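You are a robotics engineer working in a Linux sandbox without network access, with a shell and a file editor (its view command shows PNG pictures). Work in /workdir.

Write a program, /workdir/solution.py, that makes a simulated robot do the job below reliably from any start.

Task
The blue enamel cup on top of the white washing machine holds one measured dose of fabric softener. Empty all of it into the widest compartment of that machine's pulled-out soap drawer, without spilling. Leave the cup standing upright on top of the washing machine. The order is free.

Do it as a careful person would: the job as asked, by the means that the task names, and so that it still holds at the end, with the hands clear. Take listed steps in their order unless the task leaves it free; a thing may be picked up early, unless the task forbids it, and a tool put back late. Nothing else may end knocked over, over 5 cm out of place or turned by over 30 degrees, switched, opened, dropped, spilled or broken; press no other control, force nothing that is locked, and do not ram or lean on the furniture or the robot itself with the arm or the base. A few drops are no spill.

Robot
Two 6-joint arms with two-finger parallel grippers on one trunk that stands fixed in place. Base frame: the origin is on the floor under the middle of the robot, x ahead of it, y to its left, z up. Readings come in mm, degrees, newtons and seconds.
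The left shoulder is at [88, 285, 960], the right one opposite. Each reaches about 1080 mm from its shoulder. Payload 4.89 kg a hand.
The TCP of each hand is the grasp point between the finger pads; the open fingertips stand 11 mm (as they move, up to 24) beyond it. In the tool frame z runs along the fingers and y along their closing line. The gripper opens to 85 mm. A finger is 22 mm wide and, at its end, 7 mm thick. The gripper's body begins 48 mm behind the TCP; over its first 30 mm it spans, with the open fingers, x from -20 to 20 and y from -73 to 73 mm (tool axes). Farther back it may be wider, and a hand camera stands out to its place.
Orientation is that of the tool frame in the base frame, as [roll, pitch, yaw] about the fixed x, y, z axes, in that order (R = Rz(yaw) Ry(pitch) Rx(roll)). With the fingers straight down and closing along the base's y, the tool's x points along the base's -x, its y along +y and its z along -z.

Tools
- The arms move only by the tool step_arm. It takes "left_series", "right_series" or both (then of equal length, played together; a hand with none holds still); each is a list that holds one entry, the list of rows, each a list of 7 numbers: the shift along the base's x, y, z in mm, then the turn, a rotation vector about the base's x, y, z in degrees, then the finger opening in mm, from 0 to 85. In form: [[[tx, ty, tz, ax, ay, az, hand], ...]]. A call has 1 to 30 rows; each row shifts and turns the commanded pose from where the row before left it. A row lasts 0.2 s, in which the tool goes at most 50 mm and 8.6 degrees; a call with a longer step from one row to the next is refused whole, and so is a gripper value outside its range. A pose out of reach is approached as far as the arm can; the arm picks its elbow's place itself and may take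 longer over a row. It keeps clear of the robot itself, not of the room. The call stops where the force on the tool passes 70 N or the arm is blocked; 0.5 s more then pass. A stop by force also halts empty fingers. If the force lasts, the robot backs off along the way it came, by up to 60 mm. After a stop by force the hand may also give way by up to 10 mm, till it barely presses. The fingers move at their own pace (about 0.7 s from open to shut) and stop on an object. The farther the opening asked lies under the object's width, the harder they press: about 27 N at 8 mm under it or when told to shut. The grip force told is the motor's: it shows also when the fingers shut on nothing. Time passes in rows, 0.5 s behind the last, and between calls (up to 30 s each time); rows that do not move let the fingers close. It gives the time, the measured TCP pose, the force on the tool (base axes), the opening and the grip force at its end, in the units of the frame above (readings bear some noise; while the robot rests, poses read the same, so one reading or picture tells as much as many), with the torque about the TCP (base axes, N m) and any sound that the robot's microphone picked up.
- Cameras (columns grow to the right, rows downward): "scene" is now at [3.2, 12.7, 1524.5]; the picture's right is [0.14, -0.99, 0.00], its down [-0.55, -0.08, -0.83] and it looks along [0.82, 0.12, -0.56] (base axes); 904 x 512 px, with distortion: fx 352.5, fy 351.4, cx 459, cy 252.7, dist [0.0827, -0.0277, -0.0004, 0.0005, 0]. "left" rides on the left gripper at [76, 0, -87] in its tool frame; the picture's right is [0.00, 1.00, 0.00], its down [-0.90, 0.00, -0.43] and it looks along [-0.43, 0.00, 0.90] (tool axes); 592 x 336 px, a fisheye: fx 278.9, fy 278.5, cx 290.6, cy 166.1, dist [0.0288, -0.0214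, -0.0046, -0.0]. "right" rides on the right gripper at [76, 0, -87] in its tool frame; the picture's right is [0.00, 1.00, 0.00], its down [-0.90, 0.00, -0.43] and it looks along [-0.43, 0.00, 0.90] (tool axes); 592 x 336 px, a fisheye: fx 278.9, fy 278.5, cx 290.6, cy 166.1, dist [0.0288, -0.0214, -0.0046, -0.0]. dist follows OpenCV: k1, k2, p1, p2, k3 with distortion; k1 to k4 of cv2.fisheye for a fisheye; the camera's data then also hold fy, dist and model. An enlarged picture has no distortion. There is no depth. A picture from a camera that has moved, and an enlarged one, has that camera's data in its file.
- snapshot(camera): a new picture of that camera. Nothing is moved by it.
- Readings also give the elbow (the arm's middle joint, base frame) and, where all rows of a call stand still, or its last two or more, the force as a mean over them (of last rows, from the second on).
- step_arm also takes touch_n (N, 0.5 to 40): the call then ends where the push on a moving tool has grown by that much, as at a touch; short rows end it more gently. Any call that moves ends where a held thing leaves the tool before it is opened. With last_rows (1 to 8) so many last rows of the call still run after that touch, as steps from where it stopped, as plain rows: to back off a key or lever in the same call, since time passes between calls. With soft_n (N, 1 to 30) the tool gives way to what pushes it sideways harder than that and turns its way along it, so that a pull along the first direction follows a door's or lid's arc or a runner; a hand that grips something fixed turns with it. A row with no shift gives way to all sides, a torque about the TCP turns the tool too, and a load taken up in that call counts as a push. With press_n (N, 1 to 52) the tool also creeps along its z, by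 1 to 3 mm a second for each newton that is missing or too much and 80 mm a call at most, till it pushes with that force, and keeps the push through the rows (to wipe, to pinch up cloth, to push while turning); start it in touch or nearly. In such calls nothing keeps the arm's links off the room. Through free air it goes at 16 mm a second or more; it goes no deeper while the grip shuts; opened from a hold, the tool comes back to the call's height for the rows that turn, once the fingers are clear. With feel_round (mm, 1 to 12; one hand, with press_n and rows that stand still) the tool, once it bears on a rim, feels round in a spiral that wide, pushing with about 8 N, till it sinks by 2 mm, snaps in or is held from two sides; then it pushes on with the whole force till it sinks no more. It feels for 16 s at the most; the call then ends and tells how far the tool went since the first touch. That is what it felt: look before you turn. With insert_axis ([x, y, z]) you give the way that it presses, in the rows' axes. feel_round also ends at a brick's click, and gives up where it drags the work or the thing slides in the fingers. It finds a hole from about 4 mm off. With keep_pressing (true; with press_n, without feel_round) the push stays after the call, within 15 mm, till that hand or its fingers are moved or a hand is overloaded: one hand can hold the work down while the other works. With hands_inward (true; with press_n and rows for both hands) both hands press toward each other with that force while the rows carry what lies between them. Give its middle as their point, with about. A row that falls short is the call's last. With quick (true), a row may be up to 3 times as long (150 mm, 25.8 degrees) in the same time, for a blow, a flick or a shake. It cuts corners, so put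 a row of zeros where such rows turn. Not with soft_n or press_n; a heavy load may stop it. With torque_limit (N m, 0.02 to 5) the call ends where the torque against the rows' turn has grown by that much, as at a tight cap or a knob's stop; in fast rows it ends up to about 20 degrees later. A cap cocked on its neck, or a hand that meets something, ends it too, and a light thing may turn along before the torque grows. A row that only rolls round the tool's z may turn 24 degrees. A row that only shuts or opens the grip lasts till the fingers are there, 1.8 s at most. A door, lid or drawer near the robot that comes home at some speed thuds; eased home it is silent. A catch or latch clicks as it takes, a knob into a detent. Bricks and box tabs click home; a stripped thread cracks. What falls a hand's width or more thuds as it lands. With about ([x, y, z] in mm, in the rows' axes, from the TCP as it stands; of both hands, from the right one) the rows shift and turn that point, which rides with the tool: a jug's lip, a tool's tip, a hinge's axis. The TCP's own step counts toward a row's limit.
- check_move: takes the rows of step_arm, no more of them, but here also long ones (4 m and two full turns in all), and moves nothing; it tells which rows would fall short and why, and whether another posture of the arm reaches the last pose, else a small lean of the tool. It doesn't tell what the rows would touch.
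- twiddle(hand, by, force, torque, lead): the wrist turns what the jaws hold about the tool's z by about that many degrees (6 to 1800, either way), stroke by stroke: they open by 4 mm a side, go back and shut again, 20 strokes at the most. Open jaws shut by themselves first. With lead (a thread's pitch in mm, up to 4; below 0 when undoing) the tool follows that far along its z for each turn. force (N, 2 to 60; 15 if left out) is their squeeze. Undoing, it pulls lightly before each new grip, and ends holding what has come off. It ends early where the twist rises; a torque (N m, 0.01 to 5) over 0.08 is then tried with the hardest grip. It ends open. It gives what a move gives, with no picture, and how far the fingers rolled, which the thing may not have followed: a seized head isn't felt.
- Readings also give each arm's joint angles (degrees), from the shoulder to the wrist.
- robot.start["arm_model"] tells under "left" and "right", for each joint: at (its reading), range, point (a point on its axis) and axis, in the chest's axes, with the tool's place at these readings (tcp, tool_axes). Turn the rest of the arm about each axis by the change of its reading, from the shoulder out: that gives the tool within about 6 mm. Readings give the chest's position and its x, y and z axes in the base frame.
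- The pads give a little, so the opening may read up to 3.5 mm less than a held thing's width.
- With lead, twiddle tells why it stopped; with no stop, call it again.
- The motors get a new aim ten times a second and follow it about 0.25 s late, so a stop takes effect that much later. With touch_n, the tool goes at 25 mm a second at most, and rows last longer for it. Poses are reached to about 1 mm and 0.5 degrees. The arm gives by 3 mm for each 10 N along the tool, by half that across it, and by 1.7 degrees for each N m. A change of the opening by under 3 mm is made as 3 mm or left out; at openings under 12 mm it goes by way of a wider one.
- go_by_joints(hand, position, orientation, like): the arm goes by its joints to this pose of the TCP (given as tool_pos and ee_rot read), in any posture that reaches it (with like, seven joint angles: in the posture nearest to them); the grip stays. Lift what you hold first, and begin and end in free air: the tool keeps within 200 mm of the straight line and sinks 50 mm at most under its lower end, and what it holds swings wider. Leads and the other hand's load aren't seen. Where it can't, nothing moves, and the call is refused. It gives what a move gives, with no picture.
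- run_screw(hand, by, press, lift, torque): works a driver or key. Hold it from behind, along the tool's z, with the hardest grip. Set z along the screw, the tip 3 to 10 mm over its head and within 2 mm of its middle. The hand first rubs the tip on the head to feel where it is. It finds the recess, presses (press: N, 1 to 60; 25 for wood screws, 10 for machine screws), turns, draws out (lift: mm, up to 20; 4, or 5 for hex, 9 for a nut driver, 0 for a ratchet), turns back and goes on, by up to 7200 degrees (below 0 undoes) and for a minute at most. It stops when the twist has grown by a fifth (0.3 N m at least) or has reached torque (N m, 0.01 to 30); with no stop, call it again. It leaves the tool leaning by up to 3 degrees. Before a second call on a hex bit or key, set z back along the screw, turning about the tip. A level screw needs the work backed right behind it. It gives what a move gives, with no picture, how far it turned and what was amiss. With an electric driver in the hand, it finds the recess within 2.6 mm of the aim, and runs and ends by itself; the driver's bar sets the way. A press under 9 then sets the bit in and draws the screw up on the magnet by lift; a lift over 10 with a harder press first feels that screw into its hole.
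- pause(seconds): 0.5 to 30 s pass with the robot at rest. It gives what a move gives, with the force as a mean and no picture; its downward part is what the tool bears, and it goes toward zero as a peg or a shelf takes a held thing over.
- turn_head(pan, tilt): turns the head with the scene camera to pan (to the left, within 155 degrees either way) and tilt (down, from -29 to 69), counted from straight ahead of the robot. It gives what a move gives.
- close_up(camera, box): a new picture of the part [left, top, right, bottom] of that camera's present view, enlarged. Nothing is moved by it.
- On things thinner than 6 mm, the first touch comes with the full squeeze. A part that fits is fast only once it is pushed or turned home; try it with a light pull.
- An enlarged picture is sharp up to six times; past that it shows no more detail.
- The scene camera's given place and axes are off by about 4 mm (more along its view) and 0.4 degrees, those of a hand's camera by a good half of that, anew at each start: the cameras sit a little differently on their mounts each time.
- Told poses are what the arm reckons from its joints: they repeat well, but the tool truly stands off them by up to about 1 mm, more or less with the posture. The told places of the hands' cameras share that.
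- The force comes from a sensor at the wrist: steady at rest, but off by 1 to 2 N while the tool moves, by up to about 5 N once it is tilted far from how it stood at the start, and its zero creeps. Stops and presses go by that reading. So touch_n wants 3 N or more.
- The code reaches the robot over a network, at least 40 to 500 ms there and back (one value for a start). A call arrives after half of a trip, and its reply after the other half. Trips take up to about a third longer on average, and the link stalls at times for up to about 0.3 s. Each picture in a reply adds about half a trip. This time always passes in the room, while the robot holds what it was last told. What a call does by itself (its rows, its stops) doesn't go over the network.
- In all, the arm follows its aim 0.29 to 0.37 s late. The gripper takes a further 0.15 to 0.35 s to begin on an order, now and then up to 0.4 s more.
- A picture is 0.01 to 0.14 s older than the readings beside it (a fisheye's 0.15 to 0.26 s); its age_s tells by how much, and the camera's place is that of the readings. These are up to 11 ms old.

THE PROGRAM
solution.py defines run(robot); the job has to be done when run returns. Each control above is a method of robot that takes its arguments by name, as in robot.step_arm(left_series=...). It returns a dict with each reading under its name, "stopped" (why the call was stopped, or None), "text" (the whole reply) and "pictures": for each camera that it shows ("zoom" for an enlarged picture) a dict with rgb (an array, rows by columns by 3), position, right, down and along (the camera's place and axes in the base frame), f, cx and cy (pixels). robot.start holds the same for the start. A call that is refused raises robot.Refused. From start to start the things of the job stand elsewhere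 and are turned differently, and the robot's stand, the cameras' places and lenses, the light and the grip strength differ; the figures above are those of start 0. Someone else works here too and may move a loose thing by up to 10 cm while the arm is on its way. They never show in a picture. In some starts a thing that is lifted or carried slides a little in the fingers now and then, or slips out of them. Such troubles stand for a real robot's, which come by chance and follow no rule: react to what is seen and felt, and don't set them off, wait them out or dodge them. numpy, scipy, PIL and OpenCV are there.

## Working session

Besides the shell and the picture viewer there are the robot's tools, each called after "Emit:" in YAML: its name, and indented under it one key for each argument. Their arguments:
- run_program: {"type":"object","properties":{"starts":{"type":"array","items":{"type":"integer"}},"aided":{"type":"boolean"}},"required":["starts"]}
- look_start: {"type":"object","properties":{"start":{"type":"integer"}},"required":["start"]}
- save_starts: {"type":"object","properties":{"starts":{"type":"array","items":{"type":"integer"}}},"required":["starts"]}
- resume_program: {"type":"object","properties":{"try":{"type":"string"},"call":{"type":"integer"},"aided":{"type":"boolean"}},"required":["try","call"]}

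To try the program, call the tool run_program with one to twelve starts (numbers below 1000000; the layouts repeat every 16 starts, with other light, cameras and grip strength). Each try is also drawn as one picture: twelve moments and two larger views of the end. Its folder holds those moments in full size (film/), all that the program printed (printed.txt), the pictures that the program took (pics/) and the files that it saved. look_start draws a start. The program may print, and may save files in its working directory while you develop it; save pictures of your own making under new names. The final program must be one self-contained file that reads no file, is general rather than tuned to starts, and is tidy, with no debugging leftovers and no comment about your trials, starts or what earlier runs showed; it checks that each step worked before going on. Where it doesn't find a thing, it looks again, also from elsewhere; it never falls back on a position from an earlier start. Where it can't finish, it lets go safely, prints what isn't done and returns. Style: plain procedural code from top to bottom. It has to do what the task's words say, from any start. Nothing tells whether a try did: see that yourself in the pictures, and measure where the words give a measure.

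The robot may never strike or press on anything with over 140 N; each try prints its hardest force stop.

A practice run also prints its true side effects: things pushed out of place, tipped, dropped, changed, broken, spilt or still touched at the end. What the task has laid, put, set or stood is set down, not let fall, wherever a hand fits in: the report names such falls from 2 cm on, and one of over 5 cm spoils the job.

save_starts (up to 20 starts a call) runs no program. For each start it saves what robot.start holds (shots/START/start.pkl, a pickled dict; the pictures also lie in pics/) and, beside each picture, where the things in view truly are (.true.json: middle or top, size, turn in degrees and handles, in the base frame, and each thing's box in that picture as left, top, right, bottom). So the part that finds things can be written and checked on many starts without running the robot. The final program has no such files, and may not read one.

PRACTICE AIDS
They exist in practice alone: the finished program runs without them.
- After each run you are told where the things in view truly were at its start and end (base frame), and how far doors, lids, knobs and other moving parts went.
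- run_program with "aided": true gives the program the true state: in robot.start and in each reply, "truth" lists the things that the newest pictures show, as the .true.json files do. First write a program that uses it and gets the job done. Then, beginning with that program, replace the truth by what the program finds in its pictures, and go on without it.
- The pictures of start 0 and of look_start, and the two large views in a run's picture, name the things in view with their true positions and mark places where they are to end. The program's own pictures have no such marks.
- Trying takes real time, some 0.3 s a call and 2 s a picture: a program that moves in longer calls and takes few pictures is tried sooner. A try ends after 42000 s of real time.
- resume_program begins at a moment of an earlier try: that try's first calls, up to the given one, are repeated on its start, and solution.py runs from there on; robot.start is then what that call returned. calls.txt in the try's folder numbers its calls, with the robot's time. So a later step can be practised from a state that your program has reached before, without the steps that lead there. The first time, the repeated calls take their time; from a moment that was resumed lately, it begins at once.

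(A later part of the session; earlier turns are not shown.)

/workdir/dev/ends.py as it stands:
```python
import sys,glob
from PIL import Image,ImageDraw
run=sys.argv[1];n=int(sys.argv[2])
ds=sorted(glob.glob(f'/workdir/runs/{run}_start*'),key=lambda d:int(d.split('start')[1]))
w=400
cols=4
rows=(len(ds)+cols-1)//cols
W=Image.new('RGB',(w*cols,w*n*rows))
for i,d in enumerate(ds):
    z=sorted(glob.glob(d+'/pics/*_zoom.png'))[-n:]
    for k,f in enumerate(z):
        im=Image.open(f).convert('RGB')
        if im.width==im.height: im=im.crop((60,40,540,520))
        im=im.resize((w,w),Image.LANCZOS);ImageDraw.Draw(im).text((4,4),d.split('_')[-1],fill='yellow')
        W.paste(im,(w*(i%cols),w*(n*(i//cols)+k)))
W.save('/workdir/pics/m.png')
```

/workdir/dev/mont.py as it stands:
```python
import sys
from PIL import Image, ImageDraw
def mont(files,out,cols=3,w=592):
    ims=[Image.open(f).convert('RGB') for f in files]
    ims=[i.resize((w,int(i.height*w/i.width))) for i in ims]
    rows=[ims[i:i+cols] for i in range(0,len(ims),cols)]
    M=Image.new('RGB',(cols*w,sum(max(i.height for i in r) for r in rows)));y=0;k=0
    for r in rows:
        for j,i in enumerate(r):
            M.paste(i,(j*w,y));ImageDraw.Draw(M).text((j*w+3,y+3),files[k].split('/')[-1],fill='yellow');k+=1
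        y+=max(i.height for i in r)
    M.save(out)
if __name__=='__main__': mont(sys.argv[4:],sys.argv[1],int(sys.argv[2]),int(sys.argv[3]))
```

Emit:
run_program:
  starts: [107,112,113,114,122,124,126,115,116,117,118,119]

```text
start 107: the program ran to its end; ended at 81 s after 46 calls; force stops 0; side effects: none; picture: runs/017_start107/film.png
truly, at the start (base frame, mm): enamel cup middle [903.0, 296.0, 890.0], turned -37.0 degrees; washing machine soap drawer middle [701.0, 73.0, 770.0], slid to 200.0 (shut 0.0, open 200.0); washing machine top top [1114.0, 223.0, 850.0], turned -45.0 degrees; face cloth middle [511.0, 693.0, 853.0], its own corners [[329.0, 679.0, 853.0], [517.0, 516.0, 853.0], [685.0, 705.0, 853.0], [496.0, 868.0, 853.0]], 100% lying open; wool scarf middle [765.0, 554.0, 853.0], its own corners [[542.0, 453.0, 853.0], [652.0, 339.0, 853.0], [982.0, 656.0, 853.0], [872.0, 770.0, 853.0]], 100% lying open; tumble dryer program dial middle [446.0, 453.0, 776.0], turned to 0.0 degrees (shut 0.0, open 315.0); stain soak bottle middle [878.0, 615.0, 1460.0], turned -46.0 degrees
truly, at the end (base frame, mm): enamel cup middle [902.0, 298.0, 890.0], turned -36.0 degrees; washing machine soap drawer middle [701.0, 73.0, 770.0], slid to 200.0 (shut 0.0, open 200.0); washing machine top top [1114.0, 223.0, 850.0], turned -45.0 degrees; hand towel middle [670.0, -632.0, 1094.0], its own corners [[763.0, -525.0, 977.0], [565.0, -711.0, 981.0], [580.0, -732.0, 978.0], [778.0, -547.0, 982.0]], 15% lying open; face cloth middle [511.0, 693.0, 853.0], its own corners [[329.0, 679.0, 853.0], [517.0, 516.0, 853.0], [685.0, 705.0, 853.0], [496.0, 868.0, 853.0]], 100% lying open; tumble dryer program dial middle [446.0, 453.0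, 776.0], turned to 0.0 degrees (shut 0.0, open 315.0)
truly, parts that move: washing machine soap drawer slides from 0 (shut) to 200 (open) mm: 200 at the start, 200 to 200 on the way, 200 at the end; tumble dryer program dial turns from 0 (shut) to 315 (open) degrees: 0 at the start, 0 to 0 on the way, 0 at the end; washing machine program dial turns from 0 (shut) to 315 (open) degrees: 0 at the start, 0 to 0 on the way, 0 at the end; tumble dryer start button slides from 0 (shut) to 2 (open) mm: -0 at the start, -0 to -0 on the way, -0 at the end; tumble dryer power button slides from 0 (shut) to 2 (open) mm: -0 at the start, -0 to -0 on the way, -0 at the end; washer isolator switch turns from -8 (shut) to 8 (open) degrees: 8 at the start, 8 to 8 on the way, 8 at the end
Done: the softener is in the widest compartment and the cup stands on the machine.

start 112: the program ran to its end; ended at 168 s after 94 calls; force stops 0; side effects: none; picture: runs/017_start112/film.png
truly, at the start (base frame, mm): enamel cup middle [1050.0, 299.0, 890.0], turned -125.0 degrees; washing machine soap drawer middle [737.0, -33.0, 770.0], slid to 200.0 (shut 0.0, open 200.0); washing machine top top [1149.0, 117.0, 850.0], turned -45.0 degrees; face cloth middle [546.0, 587.0, 853.0], its own corners [[364.0, 573.0, 853.0], [553.0, 410.0, 853.0], [720.0, 599.0, 853.0], [531.0, 762.0, 853.0]], 100% lying open; tumble dryer program dial middle [481.0, 347.0, 776.0], turned to 0.0 degrees (shut 0.0, open 315.0); wool scarf middle [800.0, 448.0, 853.0], its own corners [[577.0, 347.0, 853.0], [687.0, 233.0, 853.0], [1017.0, 550.0, 853.0], [907.0, 664.0, 853.0]], 100% lying open; tumble dryer water tank middle [410.0, 535.0, 768.0], slid to 0.0 (shut 0.0, open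 200.0); tumble dryer power button middle [596.0, 243.0, 760.0], slid to -0.0 (shut 0.0, open 2.0)
truly, at the end (base frame, mm): enamel cup middle [848.0, 133.0, 890.0], turned 145.0 degrees; washing machine soap drawer middle [737.0, -33.0, 770.0], slid to 200.0 (shut 0.0, open 200.0); washing machine top top [1149.0, 117.0, 850.0], turned -45.0 degrees; face cloth middle [546.0, 587.0, 853.0], its own corners [[364.0, 573.0, 853.0], [553.0, 410.0, 853.0], [720.0, 599.0, 853.0], [531.0, 762.0, 853.0]], 100% lying open; tumble dryer water tank middle [410.0, 535.0, 768.0], slid to 0.0 (shut 0.0, open 200.0)
truly, parts that move: washing machine soap drawer slides from 0 (shut) to 200 (open) mm: 200 at the start, 200 to 200 on the way, 200 at the end; tumble dryer program dial turns from 0 (shut) to 315 (open) degrees: 0 at the start, 0 to 0 on the way, 0 at the end; tumble dryer water tank slides from 0 (shut) to 200 (open) mm: 0 at the start, 0 to 0 on the way, 0 at the end; tumble dryer power button slides from 0 (shut) to 2 (open) mm: -0 at the start, -0 to -0 on the way, -0 at the end; washing machine program dial turns from 0 (shut) to 315 (open) degrees: 0 at the start, 0 to 0 on the way, 0 at the end; tumble dryer start button slides from 0 (shut) to 2 (open) mm: -0 at the start, -0 to -0 on the way, -0 at the end; washer isolator switch turns from -8 (shut) to 8 (open) degrees: 8 at the start, 8 to 8 on the way, 8 at the end; washing machine tap turns from 0 (shut) to 90 (open) degrees: 0 at the start, 0 to 0 on the way, 0 at the end
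Done: the softener is in the widest compartment and the cup stands on the machine.

start 113: the program ran to its end; ended at 97 s after 48 calls; force stops 0; side effects: none; picture: runs/017_start113/film.png
truly, at the start (base frame, mm): enamel cup middle [968.0, 217.0, 890.0], turned -166.0 degrees; washing machine soap drawer middle [701.0, 2.0, 770.0], slid to 200.0 (shut 0.0, open 200.0); washing machine top top [1114.0, 152.0, 850.0], turned -45.0 degrees; face cloth middle [511.0, 622.0, 853.0], its own corners [[329.0, 608.0, 853.0], [517.0, 445.0, 853.0], [685.0, 634.0, 853.0], [496.0, 797.0, 853.0]], 100% lying open; wool scarf middle [765.0, 483.0, 853.0], its own corners [[542.0, 382.0, 853.0], [652.0, 268.0, 853.0], [982.0, 585.0, 853.0], [872.0, 699.0, 853.0]], 100% lying open; tumble dryer program dial middle [446.0, 382.0, 776.0], turned to 0.0 degrees (shut 0.0, open 315.0); stain soak bottle middle [878.0, 544.0, 1460.0], turned -46.0 degrees; tumble dryer power button middle [561.0, 278.0, 760.0], slid to -0.0 (shut 0.0, open 2.0)
truly, at the end (base frame, mm): enamel cup middle [971.0, 214.0, 890.0], turned -157.0 degrees; washing machine soap drawer middle [701.0, 2.0, 770.0], slid to 200.0 (shut 0.0, open 200.0); washing machine top top [1114.0, 152.0, 850.0], turned -45.0 degrees; face cloth middle [511.0, 622.0, 853.0], its own corners [[329.0, 608.0, 853.0], [517.0, 445.0, 853.0], [685.0, 634.0, 853.0], [496.0, 797.0, 853.0]], 100% lying open; tumble dryer program dial middle [446.0, 382.0, 776.0], turned to 0.0 degrees (shut 0.0, open 315.0); tumble dryer water tank middle [375.0, 570.0, 768.0], slid to 0.0 (shut 0.0, open 200.0); hand towel middle [670.0, -702.0, 1094.0], its own corners [[763.0, -595.0, 977.0], [565.0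, -782.0, 981.0], [580.0, -803.0, 978.0], [778.0, -617.0, 982.0]], 15% lying open
truly, parts that move: washing machine soap drawer slides from 0 (shut) to 200 (open) mm: 200 at the start, 200 to 200 on the way, 200 at the end; tumble dryer program dial turns from 0 (shut) to 315 (open) degrees: 0 at the start, 0 to 0 on the way, 0 at the end; tumble dryer power button slides from 0 (shut) to 2 (open) mm: -0 at the start, -0 to -0 on the way, -0 at the end; tumble dryer water tank slides from 0 (shut) to 200 (open) mm: 0 at the start, 0 to 0 on the way, 0 at the end; washing machine program dial turns from 0 (shut) to 315 (open) degrees: 0 at the start, 0 to 0 on the way, 0 at the end; tumble dryer start button slides from 0 (shut) to 2 (open) mm: -0 at the start, -0 to -0 on the way, -0 at the end; washer isolator switch turns from -8 (shut) to 8 (open) degrees: 8 at the start, 8 to 8 on the way, 8 at the end; spray bottle trigger turns from 0 (shut) to 20 (open) degrees: -0 at the start, -0 to -0 on the way, -0 at the end
Done: the softener is in the widest compartment and the cup stands on the machine.

start 114: the program ran to its end; ended at 87 s after 46 calls; force stops 0; side effects: none; picture: runs/017_start114/film.png
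truly, at the start (base frame, mm): enamel cup middle [837.0, 115.0, 890.0], turned 90.0 degrees; washing machine soap drawer middle [666.0, 37.0, 770.0], slid to 200.0 (shut 0.0, open 200.0); washing machine top top [1078.0, 187.0, 850.0], turned -45.0 degrees; tumble dryer power button middle [526.0, 314.0, 760.0], slid to -0.0 (shut 0.0, open 2.0); tumble dryer start button middle [600.0, 239.0, 760.0], slid to -0.0 (shut 0.0, open 2.0)
truly, at the end (base frame, mm): enamel cup middle [842.0, 110.0, 890.0], turned 85.0 degrees; washing machine soap drawer middle [666.0, 37.0, 770.0], slid to 200.0 (shut 0.0, open 200.0); washing machine top top [1078.0, 187.0, 850.0], turned -45.0 degrees; face cloth middle [476.0, 658.0, 853.0], its own corners [[293.0, 644.0, 853.0], [482.0, 480.0, 853.0], [649.0, 669.0, 853.0], [461.0, 833.0, 853.0]], 100% lying open; hand towel middle [635.0, -667.0, 1094.0], its own corners [[728.0, -560.0, 977.0], [530.0, -747.0, 981.0], [545.0, -768.0, 978.0], [743.0, -582.0, 982.0]], 15% lying open; tumble dryer program dial middle [411.0, 418.0, 776.0], turned to 0.0 degrees (shut 0.0, open 315.0)
truly, parts that move: washing machine soap drawer slides from 0 (shut) to 200 (open) mm: 200 at the start, 200 to 200 on the way, 200 at the end; tumble dryer power button slides from 0 (shut) to 2 (open) mm: -0 at the start, -0 to -0 on the way, -0 at the end; tumble dryer start button slides from 0 (shut) to 2 (open) mm: -0 at the start, -0 to -0 on the way, -0 at the end; tumble dryer program dial turns from 0 (shut) to 315 (open) degrees: 0 at the start, 0 to 0 on the way, 0 at the end; washing machine program dial turns from 0 (shut) to 315 (open) degrees: 0 at the start, 0 to 0 on the way, 0 at the end; washing machine power button slides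 from 0 (shut) to 2 (open) mm: -0 at the start, -0 to -0 on the way, -0 at the end; spray bottle trigger turns from 0 (shut) to 20 (open) degrees: -0 at the start, -0 to -0 on the way, -0 at the end
Done: the softener is in the widest compartment and the cup stands on the machine.

start 122: the program ran to its end; ended at 91 s after 47 calls; force stops 0; side effects: none; picture: runs/017_start122/film.png
truly, at the start (base frame, mm): enamel cup middle [988.0, -24.0, 890.0], turned 149.0 degrees; washing machine soap drawer middle [701.0, 2.0, 770.0], slid to 200.0 (shut 0.0, open 200.0); washing machine top top [1114.0, 152.0, 850.0], turned -45.0 degrees; wool scarf middle [765.0, 483.0, 853.0], its own corners [[542.0, 382.0, 853.0], [652.0, 268.0, 853.0], [982.0, 585.0, 853.0], [872.0, 699.0, 853.0]], 100% lying open; tumble dryer power button middle [561.0, 278.0, 760.0], slid to -0.0 (shut 0.0, open 2.0); tumble dryer program dial middle [446.0, 382.0, 776.0], turned to 0.0 degrees (shut 0.0, open 315.0); tumble dryer start button middle [635.0, 204.0, 760.0], slid to -0.0 (shut 0.0, open 2.0); face cloth middle [511.0, 622.0, 853.0], its own corners [[329.0, 608.0, 853.0], [517.0, 445.0, 853.0], [685.0, 634.0, 853.0], [496.0, 797.0, 853.0]], 100% lying open
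truly, at the end (base frame, mm): enamel cup middle [997.0, -29.0, 890.0], turned 147.0 degrees; washing machine soap drawer middle [701.0, 2.0, 770.0], slid to 200.0 (shut 0.0, open 200.0); washing machine top top [1114.0, 152.0, 850.0], turned -45.0 degrees; face cloth middle [511.0, 622.0, 853.0], its own corners [[329.0, 608.0, 853.0], [517.0, 445.0, 853.0], [685.0, 634.0, 853.0], [496.0, 797.0, 853.0]], 100% lying open; tumble dryer program dial middle [446.0, 382.0, 776.0], turned to 0.0 degrees (shut 0.0, open 315.0); tumble dryer water tank middle [375.0, 570.0, 768.0], slid to 0.0 (shut 0.0, open 200.0); hand towel middle [670.0, -702.0, 1094.0], its own corners [[763.0, -595.0, 977.0], [565.0, -782.0, 981.0], [580.0, -803.0, 978.0], [778.0, -617.0, 982.0]], 15% lying open
truly, parts that move: washing machine soap drawer slides from 0 (shut) to 200 (open) mm: 200 at the start, 200 to 200 on the way, 200 at the end; tumble dryer power button slides from 0 (shut) to 2 (open) mm: -0 at the start, -0 to -0 on the way, -0 at the end; tumble dryer program dial turns from 0 (shut) to 315 (open) degrees: 0 at the start, 0 to 0 on the way, 0 at the end; tumble dryer start button slides from 0 (shut) to 2 (open) mm: -0 at the start, -0 to -0 on the way, -0 at the end; tumble dryer water tank slides from 0 (shut) to 200 (open) mm: 0 at the start, 0 to 0 on the way, 0 at the end; washing machine program dial turns from 0 (shut) to 315 (open) degrees: 0 at the start, 0 to 0 on the way, 0 at the end; washing machine power button slides from 0 (shut) to 2 (open) mm: -0 at the start, -0 to -0 on the way, -0 at the end; washing machine start button slides from 0 (shut) to 2 (open) mm: -0 at the start, -0 to -0 on the way, -0 at the end
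Done: the softener is in the widest compartment and the cup stands on the machine.

start 124: the program ran to its end; ended at 97 s after 44 calls; force stops 0; side effects: none; picture: runs/017_start124/film.png
truly, at the start (base frame, mm): enamel cup middle [1025.0, 91.0, 890.0], turned 97.0 degrees; washing machine soap drawer middle [701.0, 2.0, 770.0], slid to 200.0 (shut 0.0, open 200.0); tumble dryer power button middle [561.0, 278.0, 760.0], slid to -0.0 (shut 0.0, open 2.0); tumble dryer program dial middle [446.0, 382.0, 776.0], turned to 0.0 degrees (shut 0.0, open 315.0); tumble dryer start button middle [635.0, 204.0, 760.0], slid to -0.0 (shut 0.0, open 2.0); wool scarf middle [765.0, 483.0, 853.0], its own corners [[542.0, 382.0, 853.0], [652.0, 268.0, 853.0], [982.0, 585.0, 853.0], [872.0, 699.0, 853.0]], 100% lying open; face cloth middle [511.0, 622.0, 853.0], its own corners [[329.0, 608.0, 853.0], [517.0, 445.0, 853.0], [685.0, 634.0, 853.0], [496.0, 797.0, 853.0]], 100% lying open
truly, at the end (base frame, mm): enamel cup middle [1012.0, 91.0, 890.0], turned 94.0 degrees; washing machine soap drawer middle [701.0, 2.0, 770.0], slid to 200.0 (shut 0.0, open 200.0); face cloth middle [511.0, 622.0, 853.0], its own corners [[329.0, 608.0, 853.0], [517.0, 445.0, 853.0], [685.0, 634.0, 853.0], [496.0, 797.0, 853.0]], 100% lying open; tumble dryer program dial middle [446.0, 382.0, 776.0], turned to 0.0 degrees (shut 0.0, open 315.0); tumble dryer water tank middle [375.0, 570.0, 768.0], slid to 0.0 (shut 0.0, open 200.0); hand towel middle [670.0, -702.0, 1094.0], its own corners [[763.0, -595.0, 977.0], [565.0, -782.0, 981.0], [580.0, -803.0, 978.0], [778.0, -617.0, 982.0]], 15% lying open
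truly, parts that move: washing machine soap drawer slides from 0 (shut) to 200 (open) mm: 200 at the start, 200 to 200 on the way, 200 at the end; tumble dryer power button slides from 0 (shut) to 2 (open) mm: -0 at the start, -0 to -0 on the way, -0 at the end; tumble dryer program dial turns from 0 (shut) to 315 (open) degrees: 0 at the start, 0 to 0 on the way, 0 at the end; tumble dryer start button slides from 0 (shut) to 2 (open) mm: -0 at the start, -0 to -0 on the way, -0 at the end; tumble dryer water tank slides from 0 (shut) to 200 (open) mm: 0 at the start, 0 to 0 on the way, 0 at the end; washing machine program dial turns from 0 (shut) to 315 (open) degrees: 0 at the start, 0 to 0 on the way, 0 at the end; washing machine power button slides from 0 (shut) to 2 (open) mm: -0 at the start, -0 to -0 on the way, -0 at the end; washing machine tap turns from 0 (shut) to 90 (open) degrees: 0 at the start, 0 to 0 on the way, 0 at the end
Done: the softener is in the widest compartment and the cup stands on the machine.

start 126: the program ran to its end; ended at 126 s after 67 calls; force stops 0; side effects: none; picture: runs/017_start126/film.png
truly, at the start (base frame, mm): enamel cup middle [1050.0, 276.0, 890.0], turned -6.0 degrees; washing machine soap drawer middle [701.0, 2.0, 770.0], slid to 200.0 (shut 0.0, open 200.0); washing machine top top [1114.0, 152.0, 850.0], turned -45.0 degrees; wool scarf middle [765.0, 483.0, 853.0], its own corners [[542.0, 382.0, 853.0], [652.0, 268.0, 853.0], [982.0, 585.0, 853.0], [872.0, 699.0, 853.0]], 100% lying open; face cloth middle [511.0, 622.0, 853.0], its own corners [[329.0, 608.0, 853.0], [517.0, 445.0, 853.0], [685.0, 634.0, 853.0], [496.0, 797.0, 853.0]], 100% lying open; stain soak bottle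 middle [878.0, 544.0, 1460.0], turned -46.0 degrees; wool wash bottle middle [715.0, 707.0, 1470.0], turned -41.0 degrees; tumble dryer program dial middle [446.0, 382.0, 776.0], turned to 0.0 degrees (shut 0.0, open 315.0)
truly, at the end (base frame, mm): enamel cup middle [843.0, 124.0, 890.0], turned -63.0 degrees; washing machine soap drawer middle [701.0, 2.0, 770.0], slid to 200.0 (shut 0.0, open 200.0); washing machine top top [1114.0, 152.0, 850.0], turned -45.0 degrees; face cloth middle [511.0, 622.0, 853.0], its own corners [[329.0, 608.0, 853.0], [517.0, 445.0, 853.0], [685.0, 634.0, 853.0], [496.0, 797.0, 853.0]], 100% lying open; tumble dryer program dial middle [446.0, 382.0, 776.0], turned to 0.0 degrees (shut 0.0, open 315.0); tumble dryer water tank middle [375.0, 570.0, 768.0], slid to 0.0 (shut 0.0, open 200.0); hand towel middle [670.0, -702.0, 1094.0], its own corners [[763.0, -595.0, 977.0], [565.0, -782.0, 981.0], [580.0, -803.0, 978.0], [778.0, -617.0, 982.0]], 15% lying open
truly, parts that move: washing machine soap drawer slides from 0 (shut) to 200 (open) mm: 200 at the start, 200 to 200 on the way, 200 at the end; tumble dryer program dial turns from 0 (shut) to 315 (open) degrees: 0 at the start, 0 to 0 on the way, 0 at the end; tumble dryer water tank slides from 0 (shut) to 200 (open) mm: 0 at the start, 0 to 0 on the way, 0 at the end; tumble dryer start button slides from 0 (shut) to 2 (open) mm: -0 at the start, -0 to -0 on the way, -0 at the end; washing machine program dial turns from 0 (shut) to 315 (open) degrees: 0 at the start, 0 to 0 on the way, 0 at the end; tumble dryer power button slides from 0 (shut) to 2 (open) mm: -0 at the start, -0 to -0 on the way, -0 at the end; washer isolator switch turns from -8 (shut) to 8 (open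) degrees: 8 at the start, 8 to 8 on the way, 8 at the end; washing machine tap turns from 0 (shut) to 90 (open) degrees: 0 at the start, 0 to 0 on the way, 0 at the end
Done: the softener is in the widest compartment and the cup stands on the machine.

start 115: the program ran to its end; ended at 99 s after 47 calls; force stops 0; side effects: none; picture: runs/017_start115/film.png
truly, at the start (base frame, mm): enamel cup middle [841.0, 141.0, 890.0], turned -167.0 degrees; washing machine soap drawer middle [666.0, 37.0, 770.0], slid to 200.0 (shut 0.0, open 200.0); washing machine top top [1078.0, 187.0, 850.0], turned -45.0 degrees; tumble dryer power button middle [526.0, 314.0, 760.0], slid to -0.0 (shut 0.0, open 2.0); tumble dryer start button middle [600.0, 239.0, 760.0], slid to -0.0 (shut 0.0, open 2.0)
truly, at the end (base frame, mm): enamel cup middle [842.0, 142.0, 890.0], turned -168.0 degrees; washing machine soap drawer middle [666.0, 37.0, 770.0], slid to 200.0 (shut 0.0, open 200.0); washing machine top top [1078.0, 187.0, 850.0], turned -45.0 degrees; hand towel middle [635.0, -667.0, 1094.0], its own corners [[728.0, -560.0, 977.0], [530.0, -747.0, 981.0], [545.0, -768.0, 978.0], [743.0, -582.0, 982.0]], 15% lying open; face cloth middle [476.0, 658.0, 853.0], its own corners [[293.0, 644.0, 853.0], [482.0, 480.0, 853.0], [649.0, 669.0, 853.0], [461.0, 833.0, 853.0]], 100% lying open; tumble dryer program dial middle [411.0, 418.0, 776.0], turned to 0.0 degrees (shut 0.0, open 315.0)
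truly, parts that move: washing machine soap drawer slides from 0 (shut) to 200 (open) mm: 200 at the start, 200 to 200 on the way, 200 at the end; tumble dryer power button slides from 0 (shut) to 2 (open) mm: -0 at the start, -0 to -0 on the way, -0 at the end; tumble dryer start button slides from 0 (shut) to 2 (open) mm: -0 at the start, -0 to -0 on the way, -0 at the end; tumble dryer program dial turns from 0 (shut) to 315 (open) degrees: 0 at the start, 0 to 0 on the way, 0 at the end; washing machine program dial turns from 0 (shut) to 315 (open) degrees: 0 at the start, 0 to 0 on the way, 0 at the end; washing machine power button slides from 0 (shut) to 2 (open) mm: -0 at the start, -0 to -0 on the way, -0 at the end; washing machine start button slides from 0 (shut) to 2 (open) mm: -0 at the start, -0 to -0 on the way, -0 at the end
Done: the softener is in the widest compartment and the cup stands on the machine.

start 116: the program ran to its end; ended at 88 s after 47 calls; force stops 0; side effects: none; picture: runs/017_start116/film.png
truly, at the start (base frame, mm): enamel cup middle [941.0, 179.0, 890.0], turned 31.0 degrees; washing machine soap drawer middle [772.0, 2.0, 770.0], slid to 200.0 (shut 0.0, open 200.0); washing machine top top [1184.0, 152.0, 850.0], turned -45.0 degrees; tumble dryer program dial middle [517.0, 382.0, 776.0], turned to 0.0 degrees (shut 0.0, open 315.0); tumble dryer power button middle [632.0, 278.0, 760.0], slid to -0.0 (shut 0.0, open 2.0)
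truly, at the end (base frame, mm): enamel cup middle [942.0, 175.0, 890.0], turned 21.0 degrees; washing machine soap drawer middle [772.0, 2.0, 770.0], slid to 200.0 (shut 0.0, open 200.0); washing machine top top [1184.0, 152.0, 850.0], turned -45.0 degrees; face cloth middle [582.0, 622.0, 853.0], its own corners [[400.0, 608.0, 853.0], [588.0, 445.0, 853.0], [755.0, 634.0, 853.0], [567.0, 797.0, 853.0]], 100% lying open; tumble dryer water tank middle [445.0, 570.0, 768.0], slid to 0.0 (shut 0.0, open 200.0)
truly, parts that move: washing machine soap drawer slides from 0 (shut) to 200 (open) mm: 200 at the start, 200 to 200 on the way, 200 at the end; tumble dryer program dial turns from 0 (shut) to 315 (open) degrees: 0 at the start, 0 to 0 on the way, 0 at the end; tumble dryer power button slides from 0 (shut) to 2 (open) mm: -0 at the start, -0 to -0 on the way, -0 at the end; tumble dryer water tank slides from 0 (shut) to 200 (open) mm: 0 at the start, 0 to 0 on the way, 0 at the end; washing machine program dial turns from 0 (shut) to 315 (open) degrees: 0 at the start, 0 to 0 on the way, 0 at the end; tumble dryer start button slides from 0 (shut) to 2 (open) mm: -0 at the start, -0 to -0 on the way, -0 at the end; washing machine power button slides from 0 (shut) to 2 (open) mm: -0 at the start, -0 to -0 on the way, -0 at the end
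Done: the softener is in the widest compartment and the cup stands on the machine.

start 117: the program ran to its end; ended at 127 s after 68 calls; force stops 0; side effects: none; picture: runs/017_start117/film.png
truly, at the start (base frame, mm): enamel cup middle [821.0, 215.0, 890.0], turned -22.0 degrees; washing machine soap drawer middle [666.0, 37.0, 770.0], slid to 200.0 (shut 0.0, open 200.0); washing machine top top [1078.0, 187.0, 850.0], turned -45.0 degrees; wool scarf middle [730.0, 518.0, 853.0], its own corners [[507.0, 418.0, 853.0], [617.0, 304.0, 853.0], [947.0, 620.0, 853.0], [837.0, 735.0, 853.0]], 100% lying open; stain soak bottle middle [843.0, 579.0, 1460.0], turned -46.0 degrees; tumble dryer power button middle [526.0, 314.0, 760.0], slid to -0.0 (shut 0.0, open 2.0); white vinegar bottle middle [923.0, 499.0, 1480.0], turned -50.0 degrees
truly, at the end (base frame, mm): enamel cup middle [787.0, 187.0, 890.0], turned -49.0 degrees; washing machine soap drawer middle [666.0, 37.0, 770.0], slid to 200.0 (shut 0.0, open 200.0); washing machine top top [1078.0, 187.0, 850.0], turned -45.0 degrees; face cloth middle [476.0, 658.0, 853.0], its own corners [[293.0, 644.0, 853.0], [482.0, 480.0, 853.0], [649.0, 669.0, 853.0], [461.0, 833.0, 853.0]], 100% lying open; hand towel middle [635.0, -667.0, 1094.0], its own corners [[728.0, -560.0, 977.0], [530.0, -747.0, 981.0], [545.0, -768.0, 978.0], [743.0, -582.0, 982.0]], 15% lying open; tumble dryer program dial middle [411.0, 418.0, 776.0], turned to 0.0 degrees (shut 0.0, open 315.0)
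truly, parts that move: washing machine soap drawer slides from 0 (shut) to 200 (open) mm: 200 at the start, 200 to 200 on the way, 200 at the end; tumble dryer power button slides from 0 (shut) to 2 (open) mm: -0 at the start, -0 to -0 on the way, -0 at the end; tumble dryer program dial turns from 0 (shut) to 315 (open) degrees: 0 at the start, 0 to 0 on the way, 0 at the end; washing machine program dial turns from 0 (shut) to 315 (open) degrees: 0 at the start, 0 to 0 on the way, 0 at the end; tumble dryer start button slides from 0 (shut) to 2 (open) mm: -0 at the start, -0 to -0 on the way, -0 at the end; washing machine power button slides from 0 (shut) to 2 (open) mm: -0 at the start, -0 to -0 on the way, -0 at the end
Done: the softener is in the widest compartment and the cup stands on the machine.

start 118: the program ran to its end; ended at 86 s after 46 calls; force stops 0; side effects: none; picture: runs/017_start118/film.png
truly, at the start (base frame, mm): enamel cup middle [995.0, 174.0, 890.0], turned -55.0 degrees; washing machine soap drawer middle [701.0, 2.0, 770.0], slid to 200.0 (shut 0.0, open 200.0); washing machine top top [1114.0, 152.0, 850.0], turned -45.0 degrees; wool scarf middle [765.0, 483.0, 853.0], its own corners [[542.0, 382.0, 853.0], [652.0, 268.0, 853.0], [982.0, 585.0, 853.0], [872.0, 699.0, 853.0]], 100% lying open; face cloth middle [511.0, 622.0, 853.0], its own corners [[329.0, 608.0, 853.0], [517.0, 445.0, 853.0], [685.0, 634.0, 853.0], [496.0, 797.0, 853.0]], 100% lying open; tumble dryer program dial middle [446.0, 382.0, 776.0], turned to 0.0 degrees (shut 0.0, open 315.0); tumble dryer power button middle [561.0, 278.0, 760.0], slid to -0.0 (shut 0.0, open 2.0); tumble dryer start button middle [635.0, 204.0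, 760.0], slid to -0.0 (shut 0.0, open 2.0); tumble dryer water tank middle [375.0, 570.0, 768.0], slid to 0.0 (shut 0.0, open 200.0)
truly, at the end (base frame, mm): enamel cup middle [994.0, 175.0, 890.0], turned -55.0 degrees; washing machine soap drawer middle [701.0, 2.0, 770.0], slid to 200.0 (shut 0.0, open 200.0); washing machine top top [1114.0, 152.0, 850.0], turned -45.0 degrees; face cloth middle [511.0, 622.0, 853.0], its own corners [[329.0, 608.0, 853.0], [517.0, 445.0, 853.0], [685.0, 634.0, 853.0], [496.0, 797.0, 853.0]], 100% lying open; tumble dryer program dial middle [446.0, 382.0, 776.0], turned to 0.0 degrees (shut 0.0, open 315.0); tumble dryer water tank middle [375.0, 570.0, 768.0], slid to 0.0 (shut 0.0, open 200.0); hand towel middle [670.0, -702.0, 1094.0], its own corners [[763.0, -595.0, 977.0], [565.0, -782.0, 981.0], [580.0, -803.0, 978.0], [778.0, -617.0, 982.0]], 15% lying open
truly, parts that move: washing machine soap drawer slides from 0 (shut) to 200 (open) mm: 200 at the start, 200 to 200 on the way, 200 at the end; tumble dryer program dial turns from 0 (shut) to 315 (open) degrees: 0 at the start, 0 to 0 on the way, 0 at the end; tumble dryer power button slides from 0 (shut) to 2 (open) mm: -0 at the start, -0 to -0 on the way, -0 at the end; tumble dryer start button slides from 0 (shut) to 2 (open) mm: -0 at the start, -0 to -0 on the way, -0 at the end; tumble dryer water tank slides from 0 (shut) to 200 (open) mm: 0 at the start, 0 to 0 on the way, 0 at the end; washing machine program dial turns from 0 (shut) to 315 (open) degrees: 0 at the start, 0 to 0 on the way, 0 at the end; washer isolator switch turns from -8 (shut) to 8 (open) degrees: 8 at the start, 8 to 8 on the way, 8 at the end; washing machine power button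 slides from 0 (shut) to 2 (open) mm: -0 at the start, -0 to -0 on the way, -0 at the end
Done: the softener is in the widest compartment and the cup stands on the machine.

start 119: the program ran to its end; ended at 93 s after 48 calls; force stops 0; side effects: none; picture: runs/017_start119/film.png
truly, at the start (base frame, mm): enamel cup middle [1013.0, 280.0, 890.0], turned 101.0 degrees; washing machine soap drawer middle [772.0, 2.0, 770.0], slid to 200.0 (shut 0.0, open 200.0); washing machine top top [1184.0, 152.0, 850.0], turned -45.0 degrees; tumble dryer program dial middle [517.0, 382.0, 776.0], turned to 0.0 degrees (shut 0.0, open 315.0); face cloth middle [582.0, 622.0, 853.0], its own corners [[400.0, 608.0, 853.0], [588.0, 445.0, 853.0], [755.0, 634.0, 853.0], [567.0, 797.0, 853.0]], 100% lying open; tumble dryer power button middle [632.0, 278.0, 760.0], slid to -0.0 (shut 0.0, open 2.0); tumble dryer water tank middle [445.0, 570.0, 768.0], slid to 0.0 (shut 0.0, open 200.0)
truly, at the end (base frame, mm): enamel cup middle [1013.0, 279.0, 890.0], turned 101.0 degrees; washing machine soap drawer middle [772.0, 2.0, 770.0], slid to 200.0 (shut 0.0, open 200.0); washing machine top top [1184.0, 152.0, 850.0], turned -45.0 degrees; face cloth middle [582.0, 622.0, 853.0], its own corners [[400.0, 608.0, 853.0], [588.0, 445.0, 853.0], [755.0, 634.0, 853.0], [567.0, 797.0, 853.0]], 100% lying open; tumble dryer water tank middle [445.0, 570.0, 768.0], slid to 0.0 (shut 0.0, open 200.0); tumble dryer program dial middle [517.0, 382.0, 776.0], turned to 0.0 degrees (shut 0.0, open 315.0)
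truly, parts that move: washing machine soap drawer slides from 0 (shut) to 200 (open) mm: 200 at the start, 200 to 200 on the way, 200 at the end; tumble dryer program dial turns from 0 (shut) to 315 (open) degrees: 0 at the start, 0 to 0 on the way, 0 at the end; tumble dryer power button slides from 0 (shut) to 2 (open) mm: -0 at the start, -0 to -0 on the way, -0 at the end; tumble dryer water tank slides from 0 (shut) to 200 (open) mm: 0 at the start, 0 to 0 on the way, 0 at the end; washing machine program dial turns from 0 (shut) to 315 (open) degrees: 0 at the start, 0 to 0 on the way, 0 at the end; tumble dryer start button slides from 0 (shut) to 2 (open) mm: -0 at the start, -0 to -0 on the way, -0 at the end; washer isolator switch turns from -8 (shut) to 8 (open) degrees: 8 at the start, 8 to 8 on the way, 8 at the end; washing machine tap turns from 0 (shut) to 90 (open) degrees: 0 at the start, 0 to 0 on the way, 0 at the end
Done: the softener is in the widest compartment and the cup stands on the machine.
```

```bash
cd /workdir; python dev/ends.py 017 1; cp pics/m.png pics/ends017.png; cd dev; python - <<'E'
import glob
from mont import mont
fs=[f for f in sorted(glob.glob('../runs/017_start112/pics/*.png')) if ('left' in f or 'right' in f) and '/000' not in f]
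print(len(fs))
mont(fs[3:],'/workdir/pics/m112.png',6,320)
E
awk '{printf "%s:%s:%s ",$1,$2,$4}' ../runs/017_start112/calls.txt
```

```text
31
1:1.7:step_arm 2:4.3:step_arm 3:5.6:turn_head 4:5.7:snapshot 5:6.0:close_up 6:12.6:step_arm 7:12.7:snapshot 8:13.0:close_up 9:19.7:step_arm 10:20.8:turn_head 11:20.9:snapshot 12:21.2:close_up 13:21.6:close_up 14:27.8:check_move 15:32.4:step_arm 16:32.6:snapshot 17:34.5:step_arm 18:34.6:snapshot 19:37.6:step_arm 20:37.8:snapshot 21:39.4:step_arm 22:39.5:snapshot 23:41.4:step_arm 24:41.6:snapshot 25:45.8:step_arm 26:46.0:snapshot 27:48.7:step_arm 28:50.8:step_arm 29:54.8:step_arm 30:56.0:turn_head 31:56.1:snapshot 32:56.4:close_up 33:56.7:close_up 34:62.9:check_move 35:66.9:step_arm 36:67.0:snapshot 37:68.8:step_arm 38:69.0:snapshot 39:72.0:step_arm 40:72.2:snapshot 41:74.0:step_arm 42:74.2:snapshot 43:76.0:step_arm 44:76.2:snapshot 45:77.6:step_arm 46:77.8:snapshot 47:82.3:step_arm 48:82.5:snapshot 49:87.3:step_arm 50:87.5:snapshot 51:90.5:step_arm 52:90.7:snapshot 53:92.5:step_arm 54:92.7:snapshot 55:94.9:step_arm 56:97.0:step_arm 57:101.2:step_arm 58:102.4:turn_head 59:102.5:snapshot 60:102.8:close_up 61:103.1:close_up 62:109.1:check_move 63:113.1:step_arm 64:113.2:snapshot 65:115.0:step_arm 66:115.1:snapshot 67:118.2:step_arm 68:118.3:snapshot 69:120.0:step_arm 70:120.2:snapshot 71:122.0:step_arm 72:122.1:snapshot 73:123.5:step_arm 74:123.7:snapshot 75:127.9:step_arm 76:128.0:snapshot 77:131.5:step_arm 78:131.7:snapshot 79:139.0:step_arm 80:139.2:snapshot 81:141.3:pause 82:146.4:step_arm 83:146.6:snapshot 84:151.0:step_arm 85:151.2:snapshot 86:154.5:step_arm 87:154.7:snapshot 88:156.8:step_arm 89:159.5:step_arm 90:159.7:snapshot 91:162.8:step_arm 92:163.0:snapshot 93:163.2:close_up 94:167.7:step_arm 
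```

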